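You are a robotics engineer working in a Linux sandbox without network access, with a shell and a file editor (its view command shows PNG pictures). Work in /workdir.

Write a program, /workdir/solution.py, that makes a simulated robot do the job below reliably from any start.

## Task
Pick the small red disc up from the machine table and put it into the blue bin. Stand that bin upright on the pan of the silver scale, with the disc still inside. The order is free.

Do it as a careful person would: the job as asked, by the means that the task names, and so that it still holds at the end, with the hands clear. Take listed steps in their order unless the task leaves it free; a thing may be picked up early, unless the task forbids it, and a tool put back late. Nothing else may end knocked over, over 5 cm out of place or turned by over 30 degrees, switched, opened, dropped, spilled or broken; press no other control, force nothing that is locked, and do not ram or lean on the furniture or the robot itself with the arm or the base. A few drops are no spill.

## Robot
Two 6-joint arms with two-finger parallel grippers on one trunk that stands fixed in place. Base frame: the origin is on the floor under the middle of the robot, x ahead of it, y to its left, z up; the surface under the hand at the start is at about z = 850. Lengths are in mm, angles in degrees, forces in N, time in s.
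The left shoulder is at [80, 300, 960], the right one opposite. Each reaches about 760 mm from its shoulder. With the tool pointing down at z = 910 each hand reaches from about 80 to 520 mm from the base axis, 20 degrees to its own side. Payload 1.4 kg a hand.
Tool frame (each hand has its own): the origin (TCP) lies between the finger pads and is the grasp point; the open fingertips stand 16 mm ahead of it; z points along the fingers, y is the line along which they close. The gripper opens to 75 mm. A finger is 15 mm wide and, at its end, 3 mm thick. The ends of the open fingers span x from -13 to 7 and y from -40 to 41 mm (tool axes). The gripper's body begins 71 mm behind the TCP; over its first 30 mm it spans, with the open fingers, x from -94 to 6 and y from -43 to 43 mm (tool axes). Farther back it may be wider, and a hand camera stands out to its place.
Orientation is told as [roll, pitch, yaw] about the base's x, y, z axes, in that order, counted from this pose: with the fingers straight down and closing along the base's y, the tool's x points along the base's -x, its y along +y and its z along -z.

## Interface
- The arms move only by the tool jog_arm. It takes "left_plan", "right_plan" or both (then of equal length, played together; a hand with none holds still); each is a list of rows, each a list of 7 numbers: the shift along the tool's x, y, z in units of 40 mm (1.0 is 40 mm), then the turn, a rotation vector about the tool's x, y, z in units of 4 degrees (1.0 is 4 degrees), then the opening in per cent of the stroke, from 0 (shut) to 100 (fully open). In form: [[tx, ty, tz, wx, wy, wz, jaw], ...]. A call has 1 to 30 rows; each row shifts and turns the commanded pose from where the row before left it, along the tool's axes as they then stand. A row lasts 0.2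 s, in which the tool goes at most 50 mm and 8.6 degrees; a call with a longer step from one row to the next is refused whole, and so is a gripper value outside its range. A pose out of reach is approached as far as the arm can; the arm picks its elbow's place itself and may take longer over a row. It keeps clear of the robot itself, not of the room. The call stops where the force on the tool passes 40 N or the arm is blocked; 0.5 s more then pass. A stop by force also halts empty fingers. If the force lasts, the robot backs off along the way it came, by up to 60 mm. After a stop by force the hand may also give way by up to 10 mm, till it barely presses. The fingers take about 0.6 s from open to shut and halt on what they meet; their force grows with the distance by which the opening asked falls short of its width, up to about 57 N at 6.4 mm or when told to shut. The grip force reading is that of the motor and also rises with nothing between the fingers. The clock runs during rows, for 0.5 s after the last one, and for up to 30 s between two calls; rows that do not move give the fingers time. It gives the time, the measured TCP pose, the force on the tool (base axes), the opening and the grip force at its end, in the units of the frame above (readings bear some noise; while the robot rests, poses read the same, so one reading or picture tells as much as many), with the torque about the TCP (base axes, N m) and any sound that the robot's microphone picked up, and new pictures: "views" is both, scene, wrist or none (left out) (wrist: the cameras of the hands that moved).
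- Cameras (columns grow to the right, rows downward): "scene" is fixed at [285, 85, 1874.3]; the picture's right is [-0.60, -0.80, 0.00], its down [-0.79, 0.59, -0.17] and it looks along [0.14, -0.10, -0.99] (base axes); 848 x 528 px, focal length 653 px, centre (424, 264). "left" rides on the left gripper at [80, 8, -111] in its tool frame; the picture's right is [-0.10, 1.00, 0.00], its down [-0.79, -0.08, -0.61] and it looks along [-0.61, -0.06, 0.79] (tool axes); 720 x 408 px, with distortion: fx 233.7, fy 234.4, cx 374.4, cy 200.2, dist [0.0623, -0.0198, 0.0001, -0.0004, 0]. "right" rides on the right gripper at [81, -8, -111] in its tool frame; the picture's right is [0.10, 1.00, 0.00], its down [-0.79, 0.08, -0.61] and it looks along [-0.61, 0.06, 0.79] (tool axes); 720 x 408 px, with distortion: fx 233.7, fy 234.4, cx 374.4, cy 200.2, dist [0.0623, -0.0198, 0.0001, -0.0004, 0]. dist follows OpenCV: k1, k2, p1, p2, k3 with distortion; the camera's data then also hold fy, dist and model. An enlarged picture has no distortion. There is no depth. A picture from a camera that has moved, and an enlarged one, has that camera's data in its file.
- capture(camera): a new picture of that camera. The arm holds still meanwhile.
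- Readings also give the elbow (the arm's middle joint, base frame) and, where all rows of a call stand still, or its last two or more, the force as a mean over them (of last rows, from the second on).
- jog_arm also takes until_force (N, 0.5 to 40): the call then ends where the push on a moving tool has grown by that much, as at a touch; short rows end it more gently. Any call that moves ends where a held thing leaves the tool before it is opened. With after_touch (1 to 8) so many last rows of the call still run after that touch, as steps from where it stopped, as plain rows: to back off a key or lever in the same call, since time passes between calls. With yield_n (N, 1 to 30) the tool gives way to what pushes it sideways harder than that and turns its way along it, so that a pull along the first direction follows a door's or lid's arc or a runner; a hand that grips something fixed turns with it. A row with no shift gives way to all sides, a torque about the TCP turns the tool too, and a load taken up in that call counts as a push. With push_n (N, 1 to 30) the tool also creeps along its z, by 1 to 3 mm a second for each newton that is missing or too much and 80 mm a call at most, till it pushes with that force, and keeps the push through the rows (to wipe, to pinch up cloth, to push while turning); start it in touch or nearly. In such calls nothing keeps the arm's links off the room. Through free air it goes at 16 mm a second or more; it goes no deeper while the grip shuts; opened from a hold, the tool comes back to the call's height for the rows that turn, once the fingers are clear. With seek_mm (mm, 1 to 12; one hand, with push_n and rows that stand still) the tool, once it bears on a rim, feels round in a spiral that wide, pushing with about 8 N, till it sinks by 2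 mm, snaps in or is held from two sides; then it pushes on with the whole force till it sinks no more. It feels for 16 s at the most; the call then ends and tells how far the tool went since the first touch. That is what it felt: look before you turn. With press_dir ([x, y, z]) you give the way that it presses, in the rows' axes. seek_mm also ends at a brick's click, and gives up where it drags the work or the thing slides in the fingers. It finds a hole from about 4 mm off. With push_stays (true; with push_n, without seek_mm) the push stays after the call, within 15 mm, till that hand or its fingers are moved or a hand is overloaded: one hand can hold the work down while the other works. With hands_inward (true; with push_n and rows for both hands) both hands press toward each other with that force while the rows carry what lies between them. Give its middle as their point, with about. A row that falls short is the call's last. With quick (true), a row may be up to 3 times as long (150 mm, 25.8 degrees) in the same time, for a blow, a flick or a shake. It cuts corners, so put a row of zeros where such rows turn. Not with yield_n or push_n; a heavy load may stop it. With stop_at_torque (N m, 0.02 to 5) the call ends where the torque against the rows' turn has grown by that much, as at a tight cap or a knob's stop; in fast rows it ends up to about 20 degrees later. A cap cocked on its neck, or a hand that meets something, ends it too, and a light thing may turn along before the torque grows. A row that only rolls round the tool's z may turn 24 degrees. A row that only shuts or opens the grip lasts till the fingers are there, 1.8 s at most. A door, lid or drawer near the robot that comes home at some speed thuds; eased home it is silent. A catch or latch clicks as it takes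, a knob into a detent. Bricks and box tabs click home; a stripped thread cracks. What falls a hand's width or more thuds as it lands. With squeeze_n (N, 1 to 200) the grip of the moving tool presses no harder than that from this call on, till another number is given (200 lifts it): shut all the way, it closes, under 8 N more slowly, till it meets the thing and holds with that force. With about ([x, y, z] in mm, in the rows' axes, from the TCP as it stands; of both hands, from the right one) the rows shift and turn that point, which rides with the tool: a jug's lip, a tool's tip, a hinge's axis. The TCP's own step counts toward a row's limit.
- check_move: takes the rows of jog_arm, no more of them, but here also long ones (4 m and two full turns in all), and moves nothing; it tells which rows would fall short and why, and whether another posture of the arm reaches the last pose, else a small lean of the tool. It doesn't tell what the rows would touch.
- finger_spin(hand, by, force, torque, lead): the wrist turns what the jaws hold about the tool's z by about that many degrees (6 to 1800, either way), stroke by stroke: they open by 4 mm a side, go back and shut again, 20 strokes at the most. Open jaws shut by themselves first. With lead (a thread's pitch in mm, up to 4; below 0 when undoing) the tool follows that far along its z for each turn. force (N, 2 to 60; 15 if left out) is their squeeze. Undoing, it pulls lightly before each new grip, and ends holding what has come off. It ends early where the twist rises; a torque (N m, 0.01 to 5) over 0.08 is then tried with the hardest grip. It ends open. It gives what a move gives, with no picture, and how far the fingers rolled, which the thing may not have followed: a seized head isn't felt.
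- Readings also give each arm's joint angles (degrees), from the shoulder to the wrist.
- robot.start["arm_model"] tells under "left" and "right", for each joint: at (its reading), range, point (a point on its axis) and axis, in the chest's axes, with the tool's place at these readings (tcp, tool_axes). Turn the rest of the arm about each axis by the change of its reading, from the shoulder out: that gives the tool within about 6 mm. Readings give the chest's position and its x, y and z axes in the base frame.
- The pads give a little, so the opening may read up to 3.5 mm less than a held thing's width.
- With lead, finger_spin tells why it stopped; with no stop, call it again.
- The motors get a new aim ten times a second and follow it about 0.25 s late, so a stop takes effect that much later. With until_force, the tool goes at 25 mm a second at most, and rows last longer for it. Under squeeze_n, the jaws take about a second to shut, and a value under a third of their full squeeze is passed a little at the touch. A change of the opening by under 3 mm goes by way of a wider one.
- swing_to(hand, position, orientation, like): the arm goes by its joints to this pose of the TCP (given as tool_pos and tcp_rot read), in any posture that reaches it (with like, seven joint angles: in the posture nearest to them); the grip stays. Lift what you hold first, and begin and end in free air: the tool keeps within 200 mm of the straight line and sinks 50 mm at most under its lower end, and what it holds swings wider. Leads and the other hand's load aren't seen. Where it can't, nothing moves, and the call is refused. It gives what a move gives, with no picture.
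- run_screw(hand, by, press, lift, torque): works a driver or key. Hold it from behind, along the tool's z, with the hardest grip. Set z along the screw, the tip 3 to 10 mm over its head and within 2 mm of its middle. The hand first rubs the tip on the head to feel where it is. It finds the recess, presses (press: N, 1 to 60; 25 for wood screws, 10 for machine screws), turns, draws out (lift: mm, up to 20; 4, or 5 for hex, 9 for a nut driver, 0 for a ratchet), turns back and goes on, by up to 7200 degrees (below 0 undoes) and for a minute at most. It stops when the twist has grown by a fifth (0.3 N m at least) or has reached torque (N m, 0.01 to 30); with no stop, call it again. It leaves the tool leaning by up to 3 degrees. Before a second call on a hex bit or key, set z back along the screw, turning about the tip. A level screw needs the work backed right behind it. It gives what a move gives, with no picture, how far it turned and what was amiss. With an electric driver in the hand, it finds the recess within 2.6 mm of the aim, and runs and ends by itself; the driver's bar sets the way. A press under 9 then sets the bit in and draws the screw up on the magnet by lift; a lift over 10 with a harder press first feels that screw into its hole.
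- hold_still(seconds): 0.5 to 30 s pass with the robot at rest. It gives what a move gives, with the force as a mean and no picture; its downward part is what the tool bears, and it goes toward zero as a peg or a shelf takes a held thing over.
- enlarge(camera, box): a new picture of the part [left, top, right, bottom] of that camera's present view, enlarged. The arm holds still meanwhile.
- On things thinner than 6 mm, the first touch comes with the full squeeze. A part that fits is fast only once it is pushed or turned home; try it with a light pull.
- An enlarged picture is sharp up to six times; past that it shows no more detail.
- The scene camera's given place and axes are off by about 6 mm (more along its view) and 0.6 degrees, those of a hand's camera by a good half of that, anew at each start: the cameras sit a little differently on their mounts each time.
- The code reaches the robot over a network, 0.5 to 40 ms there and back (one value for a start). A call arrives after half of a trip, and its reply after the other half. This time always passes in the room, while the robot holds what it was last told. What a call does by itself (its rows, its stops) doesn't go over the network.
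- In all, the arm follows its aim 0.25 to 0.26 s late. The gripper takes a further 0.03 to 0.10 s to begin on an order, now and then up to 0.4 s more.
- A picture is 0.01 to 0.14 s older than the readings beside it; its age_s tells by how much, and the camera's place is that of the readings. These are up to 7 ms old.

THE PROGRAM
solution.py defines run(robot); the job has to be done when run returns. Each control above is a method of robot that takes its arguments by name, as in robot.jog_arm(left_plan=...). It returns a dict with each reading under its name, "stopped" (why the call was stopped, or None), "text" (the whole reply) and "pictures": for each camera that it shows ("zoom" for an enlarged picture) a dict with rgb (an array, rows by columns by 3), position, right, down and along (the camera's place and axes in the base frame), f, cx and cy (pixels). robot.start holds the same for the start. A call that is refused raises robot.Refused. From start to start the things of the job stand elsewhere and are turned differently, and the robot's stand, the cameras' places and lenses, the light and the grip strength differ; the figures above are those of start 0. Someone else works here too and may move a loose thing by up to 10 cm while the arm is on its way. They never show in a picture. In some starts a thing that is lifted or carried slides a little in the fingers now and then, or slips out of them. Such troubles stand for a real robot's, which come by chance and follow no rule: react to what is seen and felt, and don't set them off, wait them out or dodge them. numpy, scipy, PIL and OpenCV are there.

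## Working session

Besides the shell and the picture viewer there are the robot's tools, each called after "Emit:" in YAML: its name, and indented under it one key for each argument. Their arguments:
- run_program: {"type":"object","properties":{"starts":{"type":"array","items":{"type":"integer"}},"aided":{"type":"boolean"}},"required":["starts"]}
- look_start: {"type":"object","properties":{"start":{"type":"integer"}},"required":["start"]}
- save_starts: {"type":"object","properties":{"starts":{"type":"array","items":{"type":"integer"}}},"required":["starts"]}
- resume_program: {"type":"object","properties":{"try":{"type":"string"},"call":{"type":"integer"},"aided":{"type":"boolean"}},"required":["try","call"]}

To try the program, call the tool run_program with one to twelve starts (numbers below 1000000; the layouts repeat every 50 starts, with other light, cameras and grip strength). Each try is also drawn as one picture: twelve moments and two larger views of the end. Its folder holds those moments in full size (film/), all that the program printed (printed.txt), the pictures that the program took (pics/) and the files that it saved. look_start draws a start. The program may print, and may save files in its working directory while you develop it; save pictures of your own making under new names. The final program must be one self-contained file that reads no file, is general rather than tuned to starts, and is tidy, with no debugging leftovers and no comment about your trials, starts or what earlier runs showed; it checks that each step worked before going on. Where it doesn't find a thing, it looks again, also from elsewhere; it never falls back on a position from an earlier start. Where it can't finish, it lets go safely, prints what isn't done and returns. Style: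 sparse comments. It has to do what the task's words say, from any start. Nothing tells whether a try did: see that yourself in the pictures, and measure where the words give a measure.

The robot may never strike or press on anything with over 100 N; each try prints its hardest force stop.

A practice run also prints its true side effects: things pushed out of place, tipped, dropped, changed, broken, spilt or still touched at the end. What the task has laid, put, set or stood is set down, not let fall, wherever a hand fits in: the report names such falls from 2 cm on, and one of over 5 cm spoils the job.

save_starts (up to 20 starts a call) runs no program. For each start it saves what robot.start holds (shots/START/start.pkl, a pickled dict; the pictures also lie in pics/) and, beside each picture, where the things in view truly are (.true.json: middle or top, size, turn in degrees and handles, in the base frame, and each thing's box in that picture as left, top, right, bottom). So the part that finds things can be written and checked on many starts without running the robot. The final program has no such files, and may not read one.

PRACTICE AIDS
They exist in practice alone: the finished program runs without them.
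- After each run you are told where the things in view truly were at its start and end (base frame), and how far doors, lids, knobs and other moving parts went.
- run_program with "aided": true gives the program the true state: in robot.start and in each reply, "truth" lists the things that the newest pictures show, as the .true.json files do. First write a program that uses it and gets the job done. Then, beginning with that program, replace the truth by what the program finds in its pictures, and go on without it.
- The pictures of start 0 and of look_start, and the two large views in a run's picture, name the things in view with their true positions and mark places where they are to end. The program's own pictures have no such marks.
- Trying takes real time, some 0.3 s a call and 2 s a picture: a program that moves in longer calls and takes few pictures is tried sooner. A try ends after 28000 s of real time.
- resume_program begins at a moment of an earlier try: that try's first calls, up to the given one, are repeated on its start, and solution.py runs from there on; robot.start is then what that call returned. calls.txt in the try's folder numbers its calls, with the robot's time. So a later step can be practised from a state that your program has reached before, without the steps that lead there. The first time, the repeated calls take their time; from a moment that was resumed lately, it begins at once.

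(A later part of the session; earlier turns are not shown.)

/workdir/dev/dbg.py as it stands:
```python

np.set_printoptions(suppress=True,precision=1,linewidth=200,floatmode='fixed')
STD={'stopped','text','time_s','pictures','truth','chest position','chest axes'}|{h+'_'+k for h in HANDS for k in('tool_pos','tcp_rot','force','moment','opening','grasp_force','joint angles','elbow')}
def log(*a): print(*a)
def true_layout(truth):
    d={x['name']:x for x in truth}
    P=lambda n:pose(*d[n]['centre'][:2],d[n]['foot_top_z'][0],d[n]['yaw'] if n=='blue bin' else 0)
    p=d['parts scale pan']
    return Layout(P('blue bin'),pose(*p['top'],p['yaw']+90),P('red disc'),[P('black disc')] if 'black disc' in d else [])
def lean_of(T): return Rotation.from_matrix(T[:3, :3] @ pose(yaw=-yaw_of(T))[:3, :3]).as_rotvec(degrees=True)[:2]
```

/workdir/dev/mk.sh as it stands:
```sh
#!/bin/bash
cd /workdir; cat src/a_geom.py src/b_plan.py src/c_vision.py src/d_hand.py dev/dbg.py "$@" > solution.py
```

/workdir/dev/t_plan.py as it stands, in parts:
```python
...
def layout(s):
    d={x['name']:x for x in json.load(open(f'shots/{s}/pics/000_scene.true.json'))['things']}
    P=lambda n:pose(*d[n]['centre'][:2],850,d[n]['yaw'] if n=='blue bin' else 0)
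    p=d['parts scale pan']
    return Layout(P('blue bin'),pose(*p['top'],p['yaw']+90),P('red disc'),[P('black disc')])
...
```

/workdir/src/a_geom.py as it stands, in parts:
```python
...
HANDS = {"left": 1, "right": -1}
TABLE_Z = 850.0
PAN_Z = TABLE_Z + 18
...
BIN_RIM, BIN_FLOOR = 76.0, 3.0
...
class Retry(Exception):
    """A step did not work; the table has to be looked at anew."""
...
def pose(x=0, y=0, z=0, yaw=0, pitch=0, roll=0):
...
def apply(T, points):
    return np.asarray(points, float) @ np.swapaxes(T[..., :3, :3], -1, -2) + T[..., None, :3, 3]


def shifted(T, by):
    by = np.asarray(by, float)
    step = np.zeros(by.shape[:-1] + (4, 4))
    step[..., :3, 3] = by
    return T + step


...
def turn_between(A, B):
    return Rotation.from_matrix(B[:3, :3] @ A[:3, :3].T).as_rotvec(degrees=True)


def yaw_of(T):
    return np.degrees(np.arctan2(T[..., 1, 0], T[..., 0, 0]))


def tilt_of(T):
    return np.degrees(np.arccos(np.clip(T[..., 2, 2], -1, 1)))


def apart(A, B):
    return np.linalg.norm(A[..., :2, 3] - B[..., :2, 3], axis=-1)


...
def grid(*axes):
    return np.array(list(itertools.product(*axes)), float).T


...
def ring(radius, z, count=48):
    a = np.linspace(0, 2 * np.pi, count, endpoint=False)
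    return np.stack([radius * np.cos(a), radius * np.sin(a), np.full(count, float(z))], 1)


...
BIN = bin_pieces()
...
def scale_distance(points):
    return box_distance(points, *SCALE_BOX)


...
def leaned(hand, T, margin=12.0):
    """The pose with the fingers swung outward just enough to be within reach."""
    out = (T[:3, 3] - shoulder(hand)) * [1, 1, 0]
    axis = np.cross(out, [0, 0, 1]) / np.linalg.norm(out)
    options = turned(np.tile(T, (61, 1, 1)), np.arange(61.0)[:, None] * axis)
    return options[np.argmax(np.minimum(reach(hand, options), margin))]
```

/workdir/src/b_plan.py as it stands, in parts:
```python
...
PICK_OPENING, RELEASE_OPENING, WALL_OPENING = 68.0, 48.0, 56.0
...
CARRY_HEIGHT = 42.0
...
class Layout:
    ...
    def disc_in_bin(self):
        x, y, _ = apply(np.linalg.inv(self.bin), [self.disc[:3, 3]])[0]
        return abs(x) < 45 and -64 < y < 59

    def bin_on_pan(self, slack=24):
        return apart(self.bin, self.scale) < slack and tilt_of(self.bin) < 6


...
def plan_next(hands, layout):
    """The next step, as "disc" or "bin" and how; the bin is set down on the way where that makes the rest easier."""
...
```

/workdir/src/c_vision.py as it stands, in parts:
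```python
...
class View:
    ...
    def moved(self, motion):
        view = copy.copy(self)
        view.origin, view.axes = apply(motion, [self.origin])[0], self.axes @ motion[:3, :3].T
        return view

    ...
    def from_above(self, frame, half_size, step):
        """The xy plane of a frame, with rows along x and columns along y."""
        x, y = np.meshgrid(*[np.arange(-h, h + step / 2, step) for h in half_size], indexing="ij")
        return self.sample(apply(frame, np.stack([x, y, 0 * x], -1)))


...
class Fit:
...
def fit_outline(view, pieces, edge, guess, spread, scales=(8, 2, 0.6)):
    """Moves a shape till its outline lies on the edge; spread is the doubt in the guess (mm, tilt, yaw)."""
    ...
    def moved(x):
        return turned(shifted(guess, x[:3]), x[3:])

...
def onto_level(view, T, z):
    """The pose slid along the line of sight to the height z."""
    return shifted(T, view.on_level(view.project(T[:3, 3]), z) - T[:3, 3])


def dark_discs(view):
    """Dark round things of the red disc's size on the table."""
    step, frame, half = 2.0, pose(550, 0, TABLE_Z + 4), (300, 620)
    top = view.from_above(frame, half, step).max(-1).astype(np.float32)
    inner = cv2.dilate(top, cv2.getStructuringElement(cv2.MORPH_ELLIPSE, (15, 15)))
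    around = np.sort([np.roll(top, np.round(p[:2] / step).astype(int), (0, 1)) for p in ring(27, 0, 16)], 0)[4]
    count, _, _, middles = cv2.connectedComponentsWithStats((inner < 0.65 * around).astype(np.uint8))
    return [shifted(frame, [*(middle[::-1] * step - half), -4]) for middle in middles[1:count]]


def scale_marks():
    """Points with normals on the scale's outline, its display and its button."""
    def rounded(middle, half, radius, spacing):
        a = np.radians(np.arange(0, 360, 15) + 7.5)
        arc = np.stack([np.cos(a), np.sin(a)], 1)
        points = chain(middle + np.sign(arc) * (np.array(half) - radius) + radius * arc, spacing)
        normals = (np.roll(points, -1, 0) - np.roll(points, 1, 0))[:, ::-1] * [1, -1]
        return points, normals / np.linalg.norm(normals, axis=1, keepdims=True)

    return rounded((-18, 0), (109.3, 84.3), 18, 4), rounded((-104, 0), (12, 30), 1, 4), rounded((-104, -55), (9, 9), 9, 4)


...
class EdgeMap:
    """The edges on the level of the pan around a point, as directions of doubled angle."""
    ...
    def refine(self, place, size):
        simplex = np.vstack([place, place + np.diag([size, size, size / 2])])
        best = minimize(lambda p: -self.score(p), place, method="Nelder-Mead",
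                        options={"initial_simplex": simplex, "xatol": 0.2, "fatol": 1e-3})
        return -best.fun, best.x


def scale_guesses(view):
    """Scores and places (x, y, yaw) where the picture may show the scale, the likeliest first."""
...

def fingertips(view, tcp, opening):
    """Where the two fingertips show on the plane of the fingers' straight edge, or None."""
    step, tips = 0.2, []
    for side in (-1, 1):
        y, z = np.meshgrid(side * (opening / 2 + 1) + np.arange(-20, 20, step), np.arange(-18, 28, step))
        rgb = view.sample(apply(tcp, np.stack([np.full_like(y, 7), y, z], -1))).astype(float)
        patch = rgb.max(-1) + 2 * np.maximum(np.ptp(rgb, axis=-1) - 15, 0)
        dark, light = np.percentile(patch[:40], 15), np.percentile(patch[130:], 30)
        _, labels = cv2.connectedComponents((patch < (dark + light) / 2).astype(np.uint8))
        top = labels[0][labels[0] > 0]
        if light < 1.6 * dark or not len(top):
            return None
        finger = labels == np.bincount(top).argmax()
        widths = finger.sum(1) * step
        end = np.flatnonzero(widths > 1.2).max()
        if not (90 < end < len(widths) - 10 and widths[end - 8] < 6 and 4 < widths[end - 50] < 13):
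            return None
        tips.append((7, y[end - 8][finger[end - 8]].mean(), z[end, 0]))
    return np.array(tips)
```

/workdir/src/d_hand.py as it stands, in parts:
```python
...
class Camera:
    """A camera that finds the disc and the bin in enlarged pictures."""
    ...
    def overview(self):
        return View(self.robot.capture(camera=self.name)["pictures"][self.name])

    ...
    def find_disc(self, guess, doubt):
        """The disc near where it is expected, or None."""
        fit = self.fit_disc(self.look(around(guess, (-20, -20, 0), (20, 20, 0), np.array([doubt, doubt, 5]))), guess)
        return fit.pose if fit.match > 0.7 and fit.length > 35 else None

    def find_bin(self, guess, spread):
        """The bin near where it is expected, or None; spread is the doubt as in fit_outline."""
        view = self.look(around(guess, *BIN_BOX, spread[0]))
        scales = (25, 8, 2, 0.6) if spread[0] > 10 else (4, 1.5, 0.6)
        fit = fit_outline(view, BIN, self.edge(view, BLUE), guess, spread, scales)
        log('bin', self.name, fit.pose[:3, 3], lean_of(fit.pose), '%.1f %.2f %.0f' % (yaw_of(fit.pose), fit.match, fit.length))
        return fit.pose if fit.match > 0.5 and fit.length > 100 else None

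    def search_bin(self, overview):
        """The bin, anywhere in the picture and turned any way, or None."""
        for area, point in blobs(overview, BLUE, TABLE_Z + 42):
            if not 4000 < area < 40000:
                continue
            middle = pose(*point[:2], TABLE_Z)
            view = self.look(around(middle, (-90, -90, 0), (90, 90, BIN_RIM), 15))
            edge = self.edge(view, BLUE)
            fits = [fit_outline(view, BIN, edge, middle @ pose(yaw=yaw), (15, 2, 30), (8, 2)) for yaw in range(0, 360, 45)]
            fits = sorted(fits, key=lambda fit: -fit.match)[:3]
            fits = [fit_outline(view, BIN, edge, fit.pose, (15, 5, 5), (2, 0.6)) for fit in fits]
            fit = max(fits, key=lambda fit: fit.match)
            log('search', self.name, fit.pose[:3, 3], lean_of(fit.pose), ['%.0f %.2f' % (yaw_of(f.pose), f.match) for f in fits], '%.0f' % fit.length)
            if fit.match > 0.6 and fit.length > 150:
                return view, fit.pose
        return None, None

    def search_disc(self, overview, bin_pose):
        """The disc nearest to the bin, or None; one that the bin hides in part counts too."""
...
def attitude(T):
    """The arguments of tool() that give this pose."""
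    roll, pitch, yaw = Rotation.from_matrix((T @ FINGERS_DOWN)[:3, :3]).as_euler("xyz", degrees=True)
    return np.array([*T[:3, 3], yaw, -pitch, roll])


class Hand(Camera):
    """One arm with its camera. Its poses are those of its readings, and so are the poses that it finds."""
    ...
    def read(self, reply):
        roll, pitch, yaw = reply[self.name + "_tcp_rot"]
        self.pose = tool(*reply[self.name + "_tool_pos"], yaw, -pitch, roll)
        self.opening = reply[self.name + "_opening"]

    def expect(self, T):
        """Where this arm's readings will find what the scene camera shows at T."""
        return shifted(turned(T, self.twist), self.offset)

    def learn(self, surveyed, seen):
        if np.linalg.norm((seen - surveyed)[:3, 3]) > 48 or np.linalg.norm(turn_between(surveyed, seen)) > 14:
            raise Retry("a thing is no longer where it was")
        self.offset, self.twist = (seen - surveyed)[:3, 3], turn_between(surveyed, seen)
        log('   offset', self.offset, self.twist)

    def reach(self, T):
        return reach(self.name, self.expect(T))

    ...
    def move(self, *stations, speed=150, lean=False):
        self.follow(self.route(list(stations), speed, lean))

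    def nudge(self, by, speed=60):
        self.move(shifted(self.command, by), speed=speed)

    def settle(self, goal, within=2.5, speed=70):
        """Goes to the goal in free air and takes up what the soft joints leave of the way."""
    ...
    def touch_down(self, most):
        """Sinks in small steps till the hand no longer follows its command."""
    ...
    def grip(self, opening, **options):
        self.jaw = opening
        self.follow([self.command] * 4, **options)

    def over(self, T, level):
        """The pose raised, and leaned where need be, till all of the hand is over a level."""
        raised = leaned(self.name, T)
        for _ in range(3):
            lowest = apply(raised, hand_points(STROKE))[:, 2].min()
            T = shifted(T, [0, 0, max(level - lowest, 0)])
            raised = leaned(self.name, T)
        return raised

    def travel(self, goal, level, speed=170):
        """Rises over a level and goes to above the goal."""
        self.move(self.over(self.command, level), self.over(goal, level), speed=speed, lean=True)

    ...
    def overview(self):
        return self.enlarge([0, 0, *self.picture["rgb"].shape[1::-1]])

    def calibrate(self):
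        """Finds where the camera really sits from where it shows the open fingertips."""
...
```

```bash
cd /workdir; python - <<'E'
s=open('src/c_vision.py').read()
old=s[s.index('def dark_discs'):s.index('def scale_marks')]
new='''def dark_discs(view):
    """Dark round things of the red disc's size on the table."""
    step, frame, half = 2.0, pose(550, 0, TABLE_Z + 4), np.array([300, 560])
    top = view.from_above(frame, half, step).max(-1).astype(np.float32)
    inner = cv2.dilate(top, cv2.getStructuringElement(cv2.MORPH_ELLIPSE, (15, 15)))
    around = np.sort([np.roll(top, np.round(p[:2] / step).astype(int), (0, 1)) for p in ring(27, 0, 16)], 0)[4]
    middles = cv2.connectedComponentsWithStats((inner < 0.65 * around).astype(np.uint8))[3][1:, ::-1] * step - half
    return [shifted(frame, [*middle, -4]) for middle in middles if (abs(middle) < half - 30).all()]


'''
s=s.replace(old,new)
s=s.replace('''def fingertips(view''','''def find_scale(view, least=0.28):
    score, place = scale_guesses(view)[0]
    log('scale', '%.2f' % score, place)
    return pose(*place[:2], PAN_Z, place[2]) if score > least else None


def refind_scale(view, guess, doubt, least=0.2):
    """The scale within some millimetres of where it is expected, or None."""
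    edges = EdgeMap(view, guess[:3, 3], (190, 190), 2.0, 1.4)
    steps = np.arange(-doubt, doubt + 1, 4)
    places = grid(steps, steps, (-3, 0, 3) if doubt else (0,)).T + [*guess[:2, 3], yaw_of(guess)]
    score, place = edges.refine(max(places, key=edges.score), 2)
    log('rescale', '%.2f' % score, place)
    return pose(*place[:2], PAN_Z, place[2]) if score > least else None


def fingertips(view''')
open('src/c_vision.py','w').write(s)
s=open('src/d_hand.py').read()
s=s.replace('''            fits = sorted(fits, key=lambda fit: -fit.match)[:3]
            fits = [fit_outline(view, BIN, edge, fit.pose, (15, 5, 5), (2, 0.6)) for fit in fits]
''','''            likeliest = sorted(fits, key=lambda fit: -fit.match)[:3]
            fits = [fit_outline(view, BIN, edge, fit.pose @ pose(yaw=flip), (15, 5, 5), (4, 1.5, 0.6))
                    for fit in likeliest for flip in (0, 180)]
''')
open('src/d_hand.py','w').write(s)
s=open('dev/dbg.py').read()
s=s.replace("def log(*a): print(*a)","def log(*a):\n    with open('log.txt','a') as f: print(*a,file=f)")
open('dev/dbg.py','w').write(s)
E
cat > src/e_job.py <<'E'


# ---------------------------------------------------------------- the steps

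def still_there(before, seen, name, slack=14):
    if seen is None or np.linalg.norm((seen - before)[:3, 3]) > slack:
        raise Retry(f"the {name} is no longer where it was")
    return seen


def pick_disc(hand, layout, grip, level):
    """Pinches the disc with the fingertips on the table; returns its place there."""
    hand.jaw = PICK_OPENING
    hand.travel(hand.expect(layout.disc @ grip @ pose(z=-80)), level)
    hand.calibrate()
    disc = still_there(hand.expect(layout.disc), hand.find_disc(hand.expect(layout.disc), 60), "disc", 60)
    hand.learn(layout.disc, disc)
    if hand.reach(layout.disc @ grip) < 0:
        raise Retry("the disc is out of reach this way")
    hand.settle(leaned(hand.name, disc @ grip @ pose(z=-40), 3), within=5)
    hand.calibrate()
    disc = still_there(disc, hand.find_disc(disc, 25), "disc", 20)

    drift = np.zeros(3)
    for _ in range(4):
        hand.settle(shifted(disc @ pose(z=9) @ grip, -drift), within=2)
        disc = still_there(disc, hand.find_disc(disc, 20), "disc")
        hand.nudge([0, 0, (disc @ grip - hand.pose)[2, 3] - 9], speed=40)
        disc = still_there(disc, hand.find_disc(disc, 20), "disc")
        miss = (hand.pose - disc @ grip)[:3, 3]
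        if miss[2] > 3:
            hand.nudge([0, 0, -miss[2] - 2])
            miss = (hand.pose - disc @ grip)[:3, 3]
        across, along = (pose(yaw=attitude(grip)[3])[:3, :3].T @ miss)[[1, 0]]
        log('   MISS along %.1f across %.1f z %.1f' % (along, across, miss[2]))
        if abs(along) < 3.5 and abs(across) < 7 and miss[2] < 3:
            break
        drift += 0.8 * miss * [1, 1, 0]
    else:
        raise Retry("the fingertips did not come down beside the disc")
    hand.grip(0, squeeze_n=DISC_SQUEEZE)
    if not 35.5 < hand.opening < 43:
        raise Retry("the fingers missed the disc")
    return disc


def put_disc_in(hand, layout, release, level):
    """Lowers the held disc to the floor of the bin, watching the walls on the way."""
    def station(bin_pose, height):
        return leaned(hand.name, bin_pose @ pose(z=height) @ release, 2)

    bin_pose = hand.expect(layout.bin)
    hand.travel(bin_pose @ release, level)
    bin_pose = still_there(bin_pose, hand.find_bin(bin_pose, (25, 5, 4)), "bin", 60)
    hand.learn(layout.bin, bin_pose)
    if hand.reach(layout.bin @ release) < -3:
        raise Retry("the bin's floor is out of reach this way")
    for height in (BIN_RIM + 5, 45, 20):
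        hand.settle(station(bin_pose, height), within=2)
        bin_pose = still_there(bin_pose, hand.find_bin(bin_pose, (8, 2, 2)), "bin")
    miss = hand.settle(station(bin_pose, 0), within=2)
    log('   RELEASE miss %.1f' % miss, (np.linalg.inv(bin_pose) @ hand.pose - release)[:3, 3])
    if miss > 10:
        raise Retry("the hand does not get down into the bin")
    hand.grip(RELEASE_OPENING)
    hand.move(station(bin_pose, 45), station(bin_pose, BIN_RIM + 10), speed=70)


def move_disc(layout, choice, level):
    hand = choice.hand
    pick_disc(hand, layout, choice.grip, level)
    home = hand.pose
    try:
        hand.nudge([0, 0, 25])
        put_disc_in(hand, layout, choice.goal, level)
    except Retry:
        if hand.holds():
            hand.travel(home, level)
            hand.move(shifted(home, [0, 0, 20]), speed=80, lean=True)
            hand.touch_down(30)
        raise


def take_bin(hand, layout, choice, level):
    """Pinches a wall of the bin; returns the bin's place."""
    hand.jaw = WALL_OPENING
    bin_pose = hand.expect(layout.bin)
    hand.travel(bin_pose @ choice.grip @ pose(z=-60), level)
    hand.calibrate()
    bin_pose = still_there(bin_pose, hand.find_bin(bin_pose, (25, 5, 4)), "bin", 60)
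    hand.learn(layout.bin, bin_pose)
    if min(hand.reach(place @ choice.grip) for place in (layout.bin, choice.goal)) < -3:
        raise Retry("the bin is out of reach this way")
    for back, within in ((40, 5), (0, 2.5)):
        miss = hand.settle(bin_pose @ choice.grip @ pose(z=-back), within)
        hand.calibrate()
        bin_pose = still_there(bin_pose, hand.find_bin(bin_pose, (8, 2, 2)), "bin", 20)
    miss = hand.settle(bin_pose @ choice.grip)
    log('   TAKE miss %.1f' % miss, (np.linalg.inv(bin_pose) @ hand.pose - choice.grip)[:3, 3])
    if miss > 8:
        raise Retry("the fingers did not get round the bin's wall")
    hand.grip(0, squeeze_n=BIN_SQUEEZE)
    if not hand.holds() or hand.opening > 16:
        raise Retry("the fingers missed the bin's wall")
    return bin_pose


def carry_bin(hand, layout, choice, start):
    """Carries the held bin low over the table and sets it down at the goal."""
    held = np.linalg.inv(hand.pose) @ start

    def go(place, height, within):
        nonlocal held
        target = hand.expect(shifted(place, [0, 0, height - place[2, 3]]))
        hand.settle(target @ np.linalg.inv(held), within, speed=90)
        seen = hand.find_bin(hand.pose @ held, (8, 5, 3))
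        if seen is None or not hand.holds():
            raise Retry("the bin has slipped")
        log('   HELD change', (np.linalg.inv(hand.pose @ held) @ seen)[:3, 3], turn_between(hand.pose @ held, seen))
        held = np.linalg.inv(hand.pose) @ seen

    height = TABLE_Z + CARRY_HEIGHT
    go(layout.bin, height, 6)
    goal = choice.goal
    go(goal, height, 4)
    if goal[2, 3] > TABLE_Z + 5:
        view = hand.overview().moved(shifted(goal, [0, 0, height - goal[2, 3]]) @ np.linalg.inv(hand.pose @ held))
        scale = refind_scale(view, layout.scale, 32)
        log('   SCALE shift', None if scale is None else (scale - layout.scale)[:2, 3])
        if scale is not None:
            goal = shifted(goal, (scale - layout.scale)[:3, 3])
    go(goal, height - 4, 3)
    if not hand.touch_down(height - goal[2, 3] + 25):
        raise Retry("the bin does not come to rest")


def move_bin(layout, choice, level):
    hand = choice.hand
    start = take_bin(hand, layout, choice, level)
    try:
        carry_bin(hand, layout, choice, start)
    except Retry:
        if hand.holds():
            hand.touch_down(60)
        raise
    finally:
        hand.grip(WALL_OPENING)
        hand.move(hand.command @ pose(z=-55), speed=70)


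# ---------------------------------------------------------------- the job

def standing(view, seen, scale):
    """The bin slid along the line of sight till it stands on the table or the scale."""
    feet = grid((-45, -20, 0, 20, 45), (-43, -15, 8, 30, 59), (0,)).T
    for _ in range(3):
        on_scale = scale_distance(apply(np.linalg.inv(scale) @ seen, feet) * [1, 1, 0]) <= 0
        if on_scale.all() or not on_scale.any() or tilt_of(seen) < 5:
            if tilt_of(seen) < 12:
                seen = pose(*seen[:3, 3], yaw_of(seen))
            seen = onto_level(view, seen, PAN_Z if on_scale.mean() > 0.5 else TABLE_Z)
        else:
            gaps = apply(seen, feet)[:, 2] - np.where(on_scale, PAN_Z, TABLE_Z)
            seen = onto_level(view, seen, seen[2, 3] - gaps.min())
    return seen


class Job:
    def __init__(self, robot):
        self.scene = Camera(robot, "scene")
        self.hands = [Hand(robot, name) for name in HANDS]
        self.layout = Layout()

    def level(self):
        """The height over which a hand clears the bin."""
        return (PAN_Z if self.layout.bin is None else self.layout.bin[2, 3]) + BIN_RIM + 30

    def park(self):
        for hand in self.hands:
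            if hand.jaw < RELEASE_OPENING:
                hand.grip(RELEASE_OPENING)
            hand.park(self.level())

    def survey(self):
        self.park()
        view = self.scene.overview()
        found = Layout(others=dark_discs(view))
        if self.layout.scale is not None:
            found.scale = refind_scale(view, self.layout.scale, 0)
        if found.scale is None:
            found.scale = find_scale(view)
        close, seen = self.scene.search_bin(view)
        found.bin = standing(close, seen, found.scale)
        found.disc = self.scene.search_disc(view, found.bin)
        log('SURVEY bin', found.bin[:3, 3], '%.1f %.1f' % (yaw_of(found.bin), tilt_of(found.bin)), 'disc', None if found.disc is None else found.disc[:3, 3], [o[:2, 3] for o in found.others], 'off pan %.1f' % apart(found.bin, found.scale))
        self.layout = found

    def run(self):
        for _ in range(10):
            self.survey()
            if self.layout.disc_in_bin() and self.layout.bin_on_pan():
                print('done; off %.1f' % apart(self.layout.bin, self.layout.scale))
                return
            step, choice = plan_next(self.hands, self.layout)
            if not np.isfinite(choice.cost):
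                print('no way')
                return
            log('STEP', step, choice.hand.name, '%.1f' % choice.cost)
            print(step, choice.hand.name, end='; ')
            try:
                {"disc": move_disc, "bin": move_bin}[step](self.layout, choice, self.level())
            except Retry as trouble:
                print(f"Looking again: {trouble}.")
                log('RETRY', trouble)


DISC_SQUEEZE, BIN_SQUEEZE = 200, 200


def run(robot):
    Job(robot).run()
E
python - <<'E'
s=open('/workdir/src/d_hand.py').read()
s=s.replace('''    def over(self, T, level):''','''    def holds(self):
        return self.jaw == 0 and self.opening > 1

    def over(self, T, level):''')
open('/workdir/src/d_hand.py','w').write(s)
E
dev/mk.sh src/e_job.py; python -c "import solution"
```

```text
(no output)
```

Emit:
run_program:
  starts: [11,23]
  aided: true

```text
start 11: the program ran to its end; ended at 251 s after 224 calls; force stops 0; side effects: none; picture: runs/010_start11/film.png
truly, at the start (base frame, mm): red disc middle [395.0, 180.0, 852.0], turned -117.0 degrees; blue bin middle [462.0, 34.0, 889.0], turned 97.0 degrees; parts scale pan top [554.0, -160.0, 868.0], turned -90.0 degrees; parts scale tare button middle [450.0, -215.0, 869.0], slid to -0.0 (shut 0.0, open 2.0); black disc middle [496.0, 320.0, 852.0], turned -90.0 degrees; parts scale middle [536.0, -160.0, 859.0], turned -90.0 degrees; first cupboard door middle [309.0, 281.0, 470.0], turned to 0.0 degrees (shut 0.0, open 110.0)
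truly, at the end (base frame, mm): red disc middle [565.0, -172.0, 873.0], turned 154.0 degrees; blue bin middle [556.0, -159.0, 907.0], turned 90.0 degrees; parts scale pan top [554.0, -160.0, 868.0], turned -90.0 degrees; black disc middle [496.0, 320.0, 852.0], turned -90.0 degrees; parts scale tare button middle [450.0, -215.0, 869.0], slid to -0.0 (shut 0.0, open 2.0); parts scale middle [536.0, -160.0, 859.0], turned -90.0 degrees; top machine drawer middle [429.0, -695.0, 692.0], slid to 0.0 (shut 0.0, open 360.0)
truly, parts that move: parts scale tare button slides from 0 (shut) to 2 (open) mm: -0 at the start, -0 to -0 on the way, -0 at the end; first cupboard door turns from 0 (shut) to 110 (open) degrees: 0 at the start, 0 to 0 on the way, 0 at the end; bin drawer slides from 0 (shut) to 170 (open) mm: 0 at the start, 0 to 0 on the way, 0 at the end; top machine drawer slides from 0 (shut) to 360 (open) mm: 0 at the start, 0 to 0 on the way, 0 at the end
disc left; Looking again: the fingertips did not come down beside the disc.
disc left; Looking again: the fingertips did not come down beside the disc.
disc left; Looking again: the fingertips did not come down beside the disc.
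disc left; Looking again: the fingertips did not come down beside the disc.
disc left; bin right; done; off 8.7

start 23: the program ran to its end; ended at 107 s after 83 calls; force stops 0; side effects: none; picture: runs/010_start23/film.png
truly, at the start (base frame, mm): red disc middle [495.0, 241.0, 852.0], turned 97.0 degrees; blue bin middle [521.0, 68.0, 889.0], turned 169.0 degrees; parts scale pan top [614.0, -110.0, 868.0], turned -90.0 degrees; black disc middle [556.0, 370.0, 852.0], turned -90.0 degrees; parts scale tare button middle [510.0, -165.0, 869.0], slid to -0.0 (shut 0.0, open 2.0); parts scale middle [596.0, -110.0, 859.0], turned -90.0 degrees; first cupboard door middle [309.0, 331.0, 470.0], turned to 0.0 degrees (shut 0.0, open 110.0)
truly, at the end (base frame, mm): red disc middle [625.0, -103.0, 873.0], turned 165.0 degrees; blue bin middle [613.0, -112.0, 907.0], turned -180.0 degrees; parts scale pan top [614.0, -110.0, 868.0], turned -90.0 degrees; black disc middle [556.0, 370.0, 852.0], turned -90.0 degrees; parts scale tare button middle [510.0, -165.0, 869.0], slid to -0.0 (shut 0.0, open 2.0); top machine drawer middle [429.0, -645.0, 692.0], slid to 0.0 (shut 0.0, open 360.0)
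truly, parts that move: parts scale tare button slides from 0 (shut) to 2 (open) mm: -0 at the start, -0 to -0 on the way, -0 at the end; first cupboard door turns from 0 (shut) to 110 (open) degrees: 0 at the start, 0 to 0 on the way, 0 at the end; bin drawer slides from 0 (shut) to 170 (open) mm: 0 at the start, 0 to 0 on the way, 0 at the end; suction pen button slides from 0 (shut) to 3 (open) mm: -0 at the start, -0 to -0 on the way, -0 at the end; top machine drawer slides from 0 (shut) to 360 (open) mm: 0 at the start, 0 to 0 on the way, 0 at the end
disc left; Looking again: the disc is no longer where it was.
disc left; bin right; done; off 1.6
```

```bash
cd /workdir; ls runs/010_start11 | head; cut -c1-215 runs/010_start11/log.txt | sed -n 1,48p; grep MISS runs/010_start11/log.txt
```

```text
calls.txt
film
film.png
log.txt
pics
printed.txt
solution.py
   left t 2.7 10 cmd [ 270.0  440.0 1000.0   20.0   10.0    0.0] err [ 0.1  0.5 -1.2 -0.1 -0.4  0.2] m33 F [2.8, 1.8, 2.4] op 74.9 0.0  
   right t 5.3 10 cmd [ 270.0 -440.0 1000.0  -20.0   10.0   -0.0] err [ 0.8  1.4 -0.9 -0.2 -0.4 -0.1] m33 F [3.1, -1.8, 1.4] op 74.8 0.1  
scale 0.53 [ 555.9 -174.2  360.5]
search scene [460.6  20.0 864.2] [0.0 0.2] ['97 0.97', '-83 0.69', '97 0.97', '-83 0.69', '-83 0.69', '97 0.97'] 416
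disc scene [394.2 165.6 851.2] [-2.3 -1.3  0.0] 1.00 113
SURVEY bin [462.7  20.6 850.0] 97.0 0.0 disc [394.3 165.8 850.0] [array([493.1, 305.1])] off pan 216.0
STEP disc left 0.5
   left t 16.3 10 cmd [369.3 165.8 973.3   0.0  15.0   0.0] err [-3.3  1.6  1.9 -0.0 -0.1 -0.1] m52 F [-3.5, 2.7, -2.6] op 67.6 0.1  
lens left [ 2.7 -0.8 -0.5]
disc left [392.9 176.5 845.8] [-2.5  2.5 -0.0] 0.98 105
   offset [-1.4 10.7 -4.2] [-2.5  2.5 -0.0]
   left t 18.6 7 cmd [380.7 179.0 902.3   0.6  12.5  -2.5] err [ 0.6 -1.3  5.6  0.0  0.8  0.4] m80 F [-0.6, -0.6, 2.0] op 67.6 0.1  
   left t 19.6 2 cmd [380.1 180.1 897.2   0.6  12.5  -2.5] err [ 1.3 -0.6  4.7  0.0  0.7  0.4] m83 F [-0.8, -1.0, 1.8] op 67.6 0.0  
disc left [395.4 179.3 847.0] [-2.4  0.9 -0.0] 0.90 100
   left t 20.9 3 cmd [391.5 180.4 873.3   0.6  14.1  -2.5] err [ 1.1 -1.4  4.9  0.0  0.6 -0.1] m96 F [0.0, -0.1, 2.6] op 67.6 0.0  
   left t 21.9 2 cmd [390.5 181.7 868.9   0.6  14.1  -2.5] err [ 1.6 -1.0  4.5  0.0  0.6  0.0] m98 F [0.0, 0.1, 1.7] op 67.6 0.1  
disc left [397.6 179.7 846.1] [-3.4  0.3 -0.1] 0.84 100
   left t 23.5 4 cmd [390.5 181.7 849.9   0.6  14.1  -2.5] err [ 2.2 -1.0 16.1  0.0  0.7  0.0] m105 F [1.2, -2.0, 10.4] op 67.5 0.1  
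disc left [398.4 179.8 844.7] [-3.7 -0.1 -0.1] 0.82 99
   left t 24.6 2 cmd [390.5 181.7 843.8   0.6  14.1  -2.5] err [ 2.1 -1.1 21.9  0.0  0.8  0.0] m103 F [-0.7, -0.6, 13.5] op 67.5 0.1  
   MISS along -1.4 across -0.3 z 3.8
   left t 25.8 3 cmd [395.1 181.8 870.9   0.9  15.1  -3.9] err [-2.8 -0.9 -3.4 -0.1 -0.4  0.7] m100 F [-2.2, 0.0, -0.8] op 67.6 0.0  
   left t 26.7 2 cmd [397.7 182.6 874.0   0.9  15.1  -3.9] err [-1.9 -1.4 -2.6 -0.0 -0.1  0.5] m99 F [-2.1, 0.0, -1.0] op 67.6 0.1  
disc left [397.5 179.6 846.9] [-3.1  0.3 -0.1] 0.85 103
   left t 28.3 4 cmd [397.7 182.6 857.8   0.9  15.1  -3.9] err [ 2.4 -1.6  9.6  0.1  0.9  0.2] m106 F [2.4, -1.2, 7.4] op 67.6 0.0  
disc left [395.7 180.4 848.1] [-1.7  1.2 -0.0] 0.99 100
   MISS along 8.4 across 0.1 z 1.9
   left t 29.6 3 cmd [386.4 181.3 874.5   0.4  13.8  -1.7] err [-2.3  2.1 -6.3 -0.3 -0.9  0.1] m95 F [-1.1, 0.6, -2.0] op 67.6 0.1  
   left t 30.6 2 cmd [388.4 179.4 880.1   0.4  13.8  -1.7] err [-2.4  1.5 -6.1 -0.3 -0.8  0.0] m92 F [0.0, 0.8, -2.3] op 67.6 0.1  
disc left [397.9 178.0 845.6] [-3.7 -0.5 -0.1] 0.83 98
   left t 32.2 4 cmd [388.4 179.4 859.9   0.4  13.8  -1.7] err [ 2.5 -0.5  6.4 -0.1  0.6 -0.4] m100 F [1.8, 0.1, 4.1] op 67.6 0.1  
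disc left [398.9 178.2 844.1] [-4.1 -0.8 -0.1] 0.78 96
   left t 33.3 2 cmd [388.4 179.4 852.9   0.4  13.8  -1.7] err [ 2.7 -0.3 12.9 -0.1  0.7 -0.3] m103 F [2.3, -1.2, 10.1] op 67.5 0.1  
   MISS along -3.3 across -0.3 z 4.5
   left t 34.4 3 cmd [391.3 180.4 870.3   1.0  15.7  -4.2] err [-0.6  0.1 -2.7 -0.0 -0.6  0.7] m103 F [3.9, -2.3, -0.1] op 67.6 0.1  
   left t 35.4 2 cmd [391.8 180.4 872.7   1.0  15.7  -4.2] err [-1.1  0.1 -4.7 -0.0 -0.5  0.7] m102 F [1.2, -1.2, -2.1] op 67.6 0.0  
   left t 36.3 2 cmd [392.3 180.3 874.7   1.0  15.7  -4.2] err [-2.2  0.5 -6.1 -0.0 -0.6  0.7] m101 F [0.4, -0.8, -1.4] op 67.6 0.0  
   left t 37.3 2 cmd [393.4 180.0 876.2   1.0  15.7  -4.2] err [-3.8  1.5 -6.8 -0.0 -0.7  0.7] m100 F [-1.1, 0.1, -1.8] op 67.6 0.1  
   left t 38.2 2 cmd [394.9 179.1 877.0   1.0  15.7  -4.2] err [-2.2  0.5 -4.0 -0.1 -0.3  0.6] m100 F [1.9, -0.6, -3.1] op 67.6 0.1  
disc left [398.2 178.7 845.9] [-3.8 -0.2 -0.1] 0.83 101
   left t 39.7 4 cmd [394.9 179.1 858.0   1.0  15.7  -4.2] err [ 2.0 -0.5  9.2  0.1  0.8  0.2] m104 F [1.2, -1.4, 5.9] op 67.6 0.0  
disc left [396.9 179.5 846.5] [-2.7  0.5 -0.0] 0.82 100
   left t 40.9 2 cmd [394.9 179.1 852.6   1.0  15.7  -4.2] err [ 2.0 -0.4 14.3  0.1  0.8  0.2] m103 F [-0.3, -1.0, 9.8] op 67.5 0.1  
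   MISS along 4.2 across -1.6 z 3.1
RETRY the fingertips did not come down beside the disc
   left t 44.3 14 cmd [ 270.0  440.0 1000.0   20.0   10.0    0.0] err [0.4 0.0 0.0 0.0 0.0 0.3] m33 F [-1.3, -2.1, -1.4] op 67.6 0.2  
rescale 0.49 [ 555.9 -174.3    0.2]
search scene [460.6  20.0 864.1] [-0.0  0.2] ['97 0.97', '-83 0.69', '97 0.97', '-83 0.69', '-83 0.69', '97 0.97'] 415
   MISS along -1.4 across -0.3 z 3.8
   MISS along 8.4 across 0.1 z 1.9
   MISS along -3.3 across -0.3 z 4.5
   MISS along 4.2 across -1.6 z 3.1
   MISS along -1.5 across -0.6 z 3.3
   MISS along 7.7 across 0.9 z 2.1
   MISS along -3.7 across -0.2 z 4.0
   MISS along 3.9 across -2.1 z 3.2
   MISS along -1.1 across 0.8 z 3.7
   MISS along 3.8 across 0.2 z 3.0
   MISS along 2.2 across -1.6 z 3.2
   MISS along -4.2 across -0.6 z 3.9
   MISS along -1.8 across -0.9 z 3.3
   MISS along 6.1 across 0.4 z 2.7
   MISS along -5.5 across 3.2 z 3.5
   MISS along 4.0 across -2.9 z 4.3
   MISS along -0.7 across 0.1 z 3.5
   MISS along 6.7 across -1.6 z 2.8
   MISS along -0.6 across 1.2 z 3.1
   MISS along -1.1 across 0.6 z 3.0
```

```bash
cd /workdir; cut -c1-200 runs/010_start23/log.txt
```

```text
   left t 2.6 10 cmd [ 270.0  440.0 1000.0   20.0   10.0    0.0] err [-0.8  1.2 -0.2  0.3 -0.6  0.0] m33 F [3.6, 0.5, 1.8] op 74.9 0.0  
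   right t 5.2 10 cmd [ 270.0 -440.0 1000.0  -20.0   10.0   -0.0] err [ 1.8 -2.3 -0.2 -0.3 -0.4 -0.1] m33 F [3.4, -1.0, 1.3] op 75.0 0.0  
scale 0.57 [ 623.2 -123.1  359.8]
search scene [536.8  57.3 832.5] [1.3 0.3] ['169 0.89', '-10 0.51', '169 0.89', '-10 0.51', '84 0.47', '-108 0.34'] 339
disc scene [511.1 229.1 830.7] [ 0.2 -0.7 -0.0] 0.99 108
SURVEY bin [531.6  54.7 850.0] 169.5 0.0 disc [505.9 222.9 850.0] [array([565.5, 348.6])] off pan 200.0
STEP disc left 0.4
   left t 16.3 10 cmd [481.3 227.3 973.3 -10.0  15.0   0.0] err [-0.6  1.5  1.8  0.5  0.3 -0.1] m39 F [-9.2, 1.5, -4.0] op 67.8 0.0  
disc left [493.4 238.8 846.0] [0.5 0.8 0.0] 0.96 106
   offset [-12.5  15.9  -4.0] [0.5 0.8 0.0]
   left t 18.4 7 cmd [479.8 240.8 902.2 -10.1  14.1   0.4] err [ 0.3 -1.6  5.8  0.3  0.8  0.0] m69 F [0.4, -0.6, 1.6] op 67.8 0.1  
   left t 19.3 2 cmd [479.5 242.3 896.9 -10.1  14.1   0.4] err [ 0.4 -1.7  6.5  0.2  0.9  0.0] m72 F [0.2, -0.5, 2.1] op 67.8 0.0  
lens left [-3.3  4.2 -0.3]
disc left [583.7 179.2 809.8] [ 8.7 10.8  0.0] 0.87 33
RETRY the disc is no longer where it was
   left t 22.6 12 cmd [ 270.0  440.0 1000.0   20.0   10.0    0.0] err [ 2.5  1.2 -0.9  0.1  0.0  0.5] m33 F [3.2, 1.1, 1.2] op 67.8 0.1  
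rescale 0.56 [ 623.3 -123.0    0.0]
search scene [536.7  57.2 832.8] [1.2 0.3] ['169 0.89', '-10 0.52', '169 0.89', '-10 0.52', '84 0.47', '-109 0.33'] 339
disc scene [566.7 182.2 830.6] [ 0.7 -0.2 -0.0] 0.99 107
SURVEY bin [531.6  54.6 850.0] 169.5 0.0 disc [560.4 176.9 850.0] [array([318.0, 490.0]), array([565.3, 348.4])] off pan 199.9
STEP disc left 2.1
   left t 32.3 19 cmd [536.9 222.8 975.5 -71.1  21.1   3.1] err [ 0.3  3.8  3.8  0.6 -0.1  0.7] m14 F [-12.4, 0.2, -5.5] op 67.8 0.0  
disc left [555.1 192.2 845.2] [-0.1 -1.3  0.0] 0.94 105
   offset [-5.3 15.3 -4.8] [-0.1 -1.3  0.0]
   left t 34.4 7 cmd [547.6 209.5 900.0 -70.4  20.5   1.3] err [ 0.4  3.1  7.7 -0.2  0.2  0.8] m30 F [-0.4, 0.0, 1.3] op 67.8 0.0  
   left t 35.3 2 cmd [547.2 206.8 893.1 -70.4  20.5   1.3] err [ 1.7  2.6  7.0 -0.3  0.3  0.8] m33 F [1.0, 0.2, 1.9] op 67.8 0.0  
disc left [554.4 191.3 848.6] [ 1.0 -0.3 -0.0] 0.99 105
   left t 36.6 3 cmd [552.6 195.2 875.1 -70.2  19.2   0.7] err [-0.5  1.7  4.1 -0.2  0.6  0.1] m28 F [-6.3, 1.5, 0.0] op 67.8 0.0  
   left t 37.5 2 cmd [553.1 193.7 871.4 -70.2  19.2   0.7] err [-0.4  1.8  5.8 -0.2  0.6  0.1] m29 F [-5.2, 1.7, 0.1] op 67.8 0.0  
   left t 38.4 2 cmd [553.0 193.5 869.5 -70.2  19.2   0.7] err [ 1.2  1.7  7.4 -0.3  0.8  0.4] m29 F [-0.9, -0.1, 1.5] op 67.8 0.0  
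   left t 39.3 2 cmd [551.6 193.5 867.8 -70.2  19.2   0.7] err [-0.1  1.5  2.5 -0.2  0.5 -0.1] m31 F [3.4, -0.1, 1.6] op 67.8 0.1  
   left t 40.2 2 cmd [552.6 193.7 872.1 -70.2  19.2   0.7] err [-0.6  1.7  0.8 -0.2  0.5 -0.0] m29 F [-10.7, 1.6, -2.0] op 67.8 0.0  
disc left [555.3 190.3 848.8] [ 0.6 -0.7 -0.0] 0.97 95
   left t 41.5 3 cmd [552.6 193.7 856.4 -70.2  19.2   0.7] err [ 2.1  0.6 10.7 -0.4  0.9  0.6] m34 F [7.6, -0.2, 3.6] op 67.8 0.0  
disc left [555.3 190.0 848.6] [ 0.8 -0.7 -0.0] 0.97 93
   MISS along 0.3 across 1.2 z 1.0
   left t 43.2 4 cmd [552.6 193.7 856.4 -70.2  19.2   0.7] err [ 1.9  0.7 10.5 -0.4  0.8  0.6] m34 F [-2.9, 2.1, 2.3] op 38.7 55.3  [('left_mean force', [-2.07, 1.08, 2.53]), ('right_mean force', [1.6
   left t 44.5 4 cmd [552.6 193.7 881.4 -70.2  19.2   0.7] err [-0.2  0.9  3.2 -0.2  0.5  0.1] m26 F [-8.5, 2.2, -2.0] op 38.7 55.6  
   left t 48.5 17 cmd [533.9  77.1 973.4 -10.6  31.3   0.2] err [-0.7  2.6 -3.6 -0.1 -0.8 -0.3] m32 F [-0.7, 0.8, -0.9] op 38.7 56.2  
bin left [522.6  71.8 853.4] [1.6 0.6] 166.3 0.70 255
   offset [-9.0 17.1  3.4] [ 1.6  0.6 -3.2]
   left t 50.0 3 cmd [532.3  75.4 959.8 -14.5  29.0   1.6] err [ 0.5  2.2  5.3  0.8  0.5 -0.3] m30 F [-9.8, 5.2, -3.9] op 38.7 56.0  
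   left t 50.9 2 cmd [531.8  73.5 955.0 -14.5  29.0   1.6] err [ 0.6  3.2  5.9  0.7  0.3 -0.3] m32 F [1.1, -1.0, 1.3] op 38.7 55.9  
bin left [522.7  71.1 853.3] [1.9 0.4] 166.4 0.74 230
   left t 52.6 4 cmd [531.7  75.4 923.8 -14.6  29.1   2.0] err [-0.1  1.6  0.2  0.5 -0.4 -0.3] m47 F [3.0, -1.5, 1.3] op 38.7 55.9  
bin left [522.6  69.7 853.2] [1.5 0.3] 166.6 0.68 362
   left t 54.1 3 cmd [531.3  75.2 898.7 -14.2  29.4   1.6] err [-0.0  1.6 -1.0  0.2 -0.3  0.0] m58 F [2.1, 0.0, 1.3] op 38.7 56.2  
bin left [523.0  67.7 852.5] [0.7 0.2] 166.1 0.68 346
   left t 55.5 3 cmd [531.7  74.0 877.9 -14.3  29.6   0.7] err [1.1 0.2 6.6 0.4 0.5 0.0] m66 F [4.3, -3.0, 1.6] op 38.7 56.6  
   left t 56.4 2 cmd [530.7  73.9 872.0 -14.3  29.6   0.7] err [1.2 0.8 6.9 0.4 0.5 0.0] m69 F [1.9, -0.3, 1.9] op 38.7 56.0  
   RELEASE miss 1.2 [-0.0 -0.7  1.0]
   left t 57.9 4 cmd [530.7  73.9 872.0 -14.3  29.6   0.7] err [1.2 1.1 6.4 0.3 0.4 0.0] m69 F [-0.9, 1.0, 1.3] op 47.7 0.1  [('left_mean force', [-1.61, 0.62, 0.68]), ('right_mean force', [1.25, -0.6
   left t 60.1 8 cmd [532.0  73.0 963.9 -14.3  29.6   0.7] err [ 0.5  1.7 -0.1  0.1 -0.1  0.2] m30 F [-9.8, 5.6, -3.9] op 47.7 0.1  
   left t 63.7 15 cmd [ 270.0  440.0 1000.0   20.0   10.0    0.0] err [-0.2 -1.1  0.6 -0.2  0.2  0.4] m33 F [-1.4, -1.7, -1.4] op 47.7 0.1  
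rescale 0.56 [ 623.3 -123.0    0.0]
search scene [536.8  57.3 832.6] [1.3 0.3] ['170 0.90', '-10 0.52', '170 0.90', '-10 0.51', '84 0.47', '-109 0.34'] 340
disc scene [552.7  63.1 825.4] [-1.5 -1.2 -0.0] 1.00 109
SURVEY bin [531.6  54.7 850.0] 169.5 0.0 disc [544.2  58.9 853.0] [array([565.5, 348.6])] off pan 200.0
STEP bin right 1.0
   right t 72.2 16 cmd [482.4   0.7 972.8 -10.5  40.0   0.0] err [-1.2 -0.0  3.0 -0.1 -0.1  0.5] m38 F [2.5, 3.5, 3.5] op 55.8 0.1  
bin right [527.4  58.7 841.7] [-1.1  1.5] 169.6 0.63 288
   offset [-4.2  4.0 -8.3] [-1.1  1.5  0.1]
   right t 73.9 4 cmd [493.5   4.1 938.3  -9.2  38.7  -1.7] err [-3.1  0.5  4.2 -0.3  0.2  0.3] m37 F [-6.7, -6.1, -1.6] op 55.8 0.1  
   right t 74.8 2 cmd [496.2   3.7 934.5  -9.2  38.7  -1.7] err [-2.8  0.2  5.8 -0.5  0.3  0.3] m38 F [-4.2, -5.1, -0.7] op 55.8 0.1  
bin right [530.6  56.8 842.5] [-0.8  2.0] 169.7 0.70 364
   right t 76.4 4 cmd [521.8  -3.2 907.7  -9.3  38.1  -1.5] err [-2.7 -1.1  4.2  0.1  0.3 -0.3] m34 F [-2.5, -2.0, -0.3] op 55.8 0.0  
   right t 77.3 2 cmd [524.3  -2.3 904.0  -9.3  38.1  -1.5] err [-3.8 -1.5  3.1  0.3  0.1 -0.6] m33 F [-5.7, -4.1, -0.6] op 55.8 0.0  
bin right [530.9  58.2 844.0] [-0.1  4.0] 169.8 0.55 311
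   right t 78.8 2 cmd [524.5  -2.7 908.8  -9.5  36.0  -1.0] err [-0.7  1.7  4.6  0.1  0.7  0.1] m26 F [5.5, 5.3, 2.4] op 55.8 0.1  
   right t 79.7 2 cmd [525.2  -4.3 904.6  -9.5  36.0  -1.0] err [-0.7  1.2  4.6 -0.1  0.6  0.1] m28 F [-0.3, 1.0, 0.3] op 55.8 0.0  
   TAKE miss 0.6 [-0.0  0.4  0.4]
   right t 81.4 4 cmd [525.2  -4.3 904.6  -9.5  36.0  -1.0] err [ 1.7  3.3  5.9 -0.8  0.9  1.1] m28 F [-2.4, -2.5, 0.1] op 7.5 56.2  [('left_mean force', [-1.52, -1.41, -1.39]), ('right_mean force', [
   right t 82.7 4 cmd [520.2   0.7 950.9 -10.0  39.6  -0.6] err [ -2.5  -2.2 -17.9   1.5  -1.7  -1.8] m22 F [1.0, 0.3, -3.0] op 7.0 55.8  
   right t 83.8 3 cmd [522.5   2.6 967.1 -10.0  39.6  -0.6] err [-1.9 -1.5 -1.6  0.4 -0.5 -0.2] m12 F [-4.7, -4.4, -2.7] op 7.0 55.8  
bin right [528.1  58.2 898.7] [-4.0  1.1] 170.0 0.68 364
   HELD change [-1.3  0.7  0.6] [-2.8 -0.9  0.1]
   right t 87.2 13 cmd [ 622.9 -180.0  947.4   -1.9   38.0    3.0] err [-5.3 -0.6 -1.6  0.3 -0.8 -0.7] m29 F [-13.8, -3.4, -3.9] op 6.9 56.0  
   right t 88.1 2 cmd [ 627.7 -179.4  948.8   -1.9   38.0    3.0] err [-3.3  0.5 -1.0  0.2 -0.4 -0.5] m24 F [-12.1, -3.0, -3.6] op 6.9 55.7  
bin right [ 620.5 -118.9  883.2] [-1.8  1.8] 179.8 0.68 368
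   HELD change [-0.3  0.5 -0.5] [-0.4 -0.1 -0.2]
rescale 0.12 [659.2 -89.0   5.2]
   SCALE shift None
   right t 90.5 2 cmd [ 623.0 -179.9  943.5   -2.0   37.9    3.5] err [-2.9  0.1 -8.9  0.6 -1.5 -1.0] m30 F [6.2, 2.4, 0.9] op 6.9 56.1  
   right t 91.5 2 cmd [ 625.5 -179.9  951.4   -2.0   37.9    3.5] err [-2.8  0.7 -5.4  0.5 -0.9 -0.8] m25 F [-13.0, -3.3, -4.0] op 6.9 55.9  
bin right [ 617.5 -118.9  881.6] [-1.7  2.4] -179.8 0.67 368
   HELD change [ 0.3 -0.1 -0.1] [-0.0  0.1  0.0]
   right t 92.8 2 cmd [ 625.5 -179.9  941.4   -2.0   37.9    3.5] err [-3.0  0.3 -2.3  0.5 -0.9 -0.8] m29 F [2.9, 0.6, 1.1] op 6.9 55.7  
   right t 93.7 2 cmd [ 625.5 -179.9  936.4   -2.0   37.9    3.5] err [-3.1  0.4 -2.5  0.5 -0.9 -0.8] m31 F [8.3, 1.9, 0.7] op 6.9 56.1  
   right t 94.6 2 cmd [ 625.5 -179.9  931.4   -2.0   37.9    3.5] err [-2.4  0.5 -1.9  0.4 -0.7 -0.7] m33 F [3.5, 1.8, 0.9] op 6.9 55.5  
   right t 95.5 2 cmd [ 625.5 -179.9  926.4   -2.0   37.9    3.5] err [-0.4  2.0  1.8  0.2 -0.3  0.1] m35 F [5.1, 1.7, 2.2] op 6.9 55.8  
   right t 96.5 2 cmd [ 625.5 -179.9  921.4   -2.0   37.9    3.5] err [1.2 2.2 4.6 0.1 0.3 0.4] m36 F [-2.9, -0.9, 1.5] op 7.0 56.1  
   right t 98.2 4 cmd [ 625.5 -179.9  921.4   -2.0   37.9    3.5] err [-0.1  2.1  2.0  0.2  0.0  0.2] m36 F [2.5, 0.8, 1.7] op 56.3 0.1  [('left_mean force', [-1.12, -1.25, -0.86]), ('right_mean force
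   right t 99.7 5 cmd [ 591.8 -182.1  964.8   -2.0   37.9    3.5] err [ 3.0  0.2 -6.4  0.4 -0.2  0.1] m48 F [6.8, 0.5, 1.9] op 56.3 0.0  
   right t 103.1 14 cmd [ 270.0 -440.0 1000.0  -20.0   10.0   -0.0] err [ 2.6 -1.3 -0.3 -0.2  0.4 -0.4] m33 F [2.8, -1.2, 1.7] op 56.3 0.0  
rescale 0.50 [ 623.3 -122.9   -0.0]
search scene [ 621.9 -124.3  870.5] [-0.5 -2.0] ['-180 0.91', '0 0.76', '-180 0.91', '0 0.76', '0 0.77', '-180 0.92'] 401
disc scene [ 642.8 -117.2  846.9] [-0.1 -1.0 -0.0] 1.00 110
SURVEY bin [ 622.9 -124.4  868.0] -179.9 0.0 disc [ 632.9 -116.5  871.0] [array([565.5, 348.6])] off pan 1.6
```

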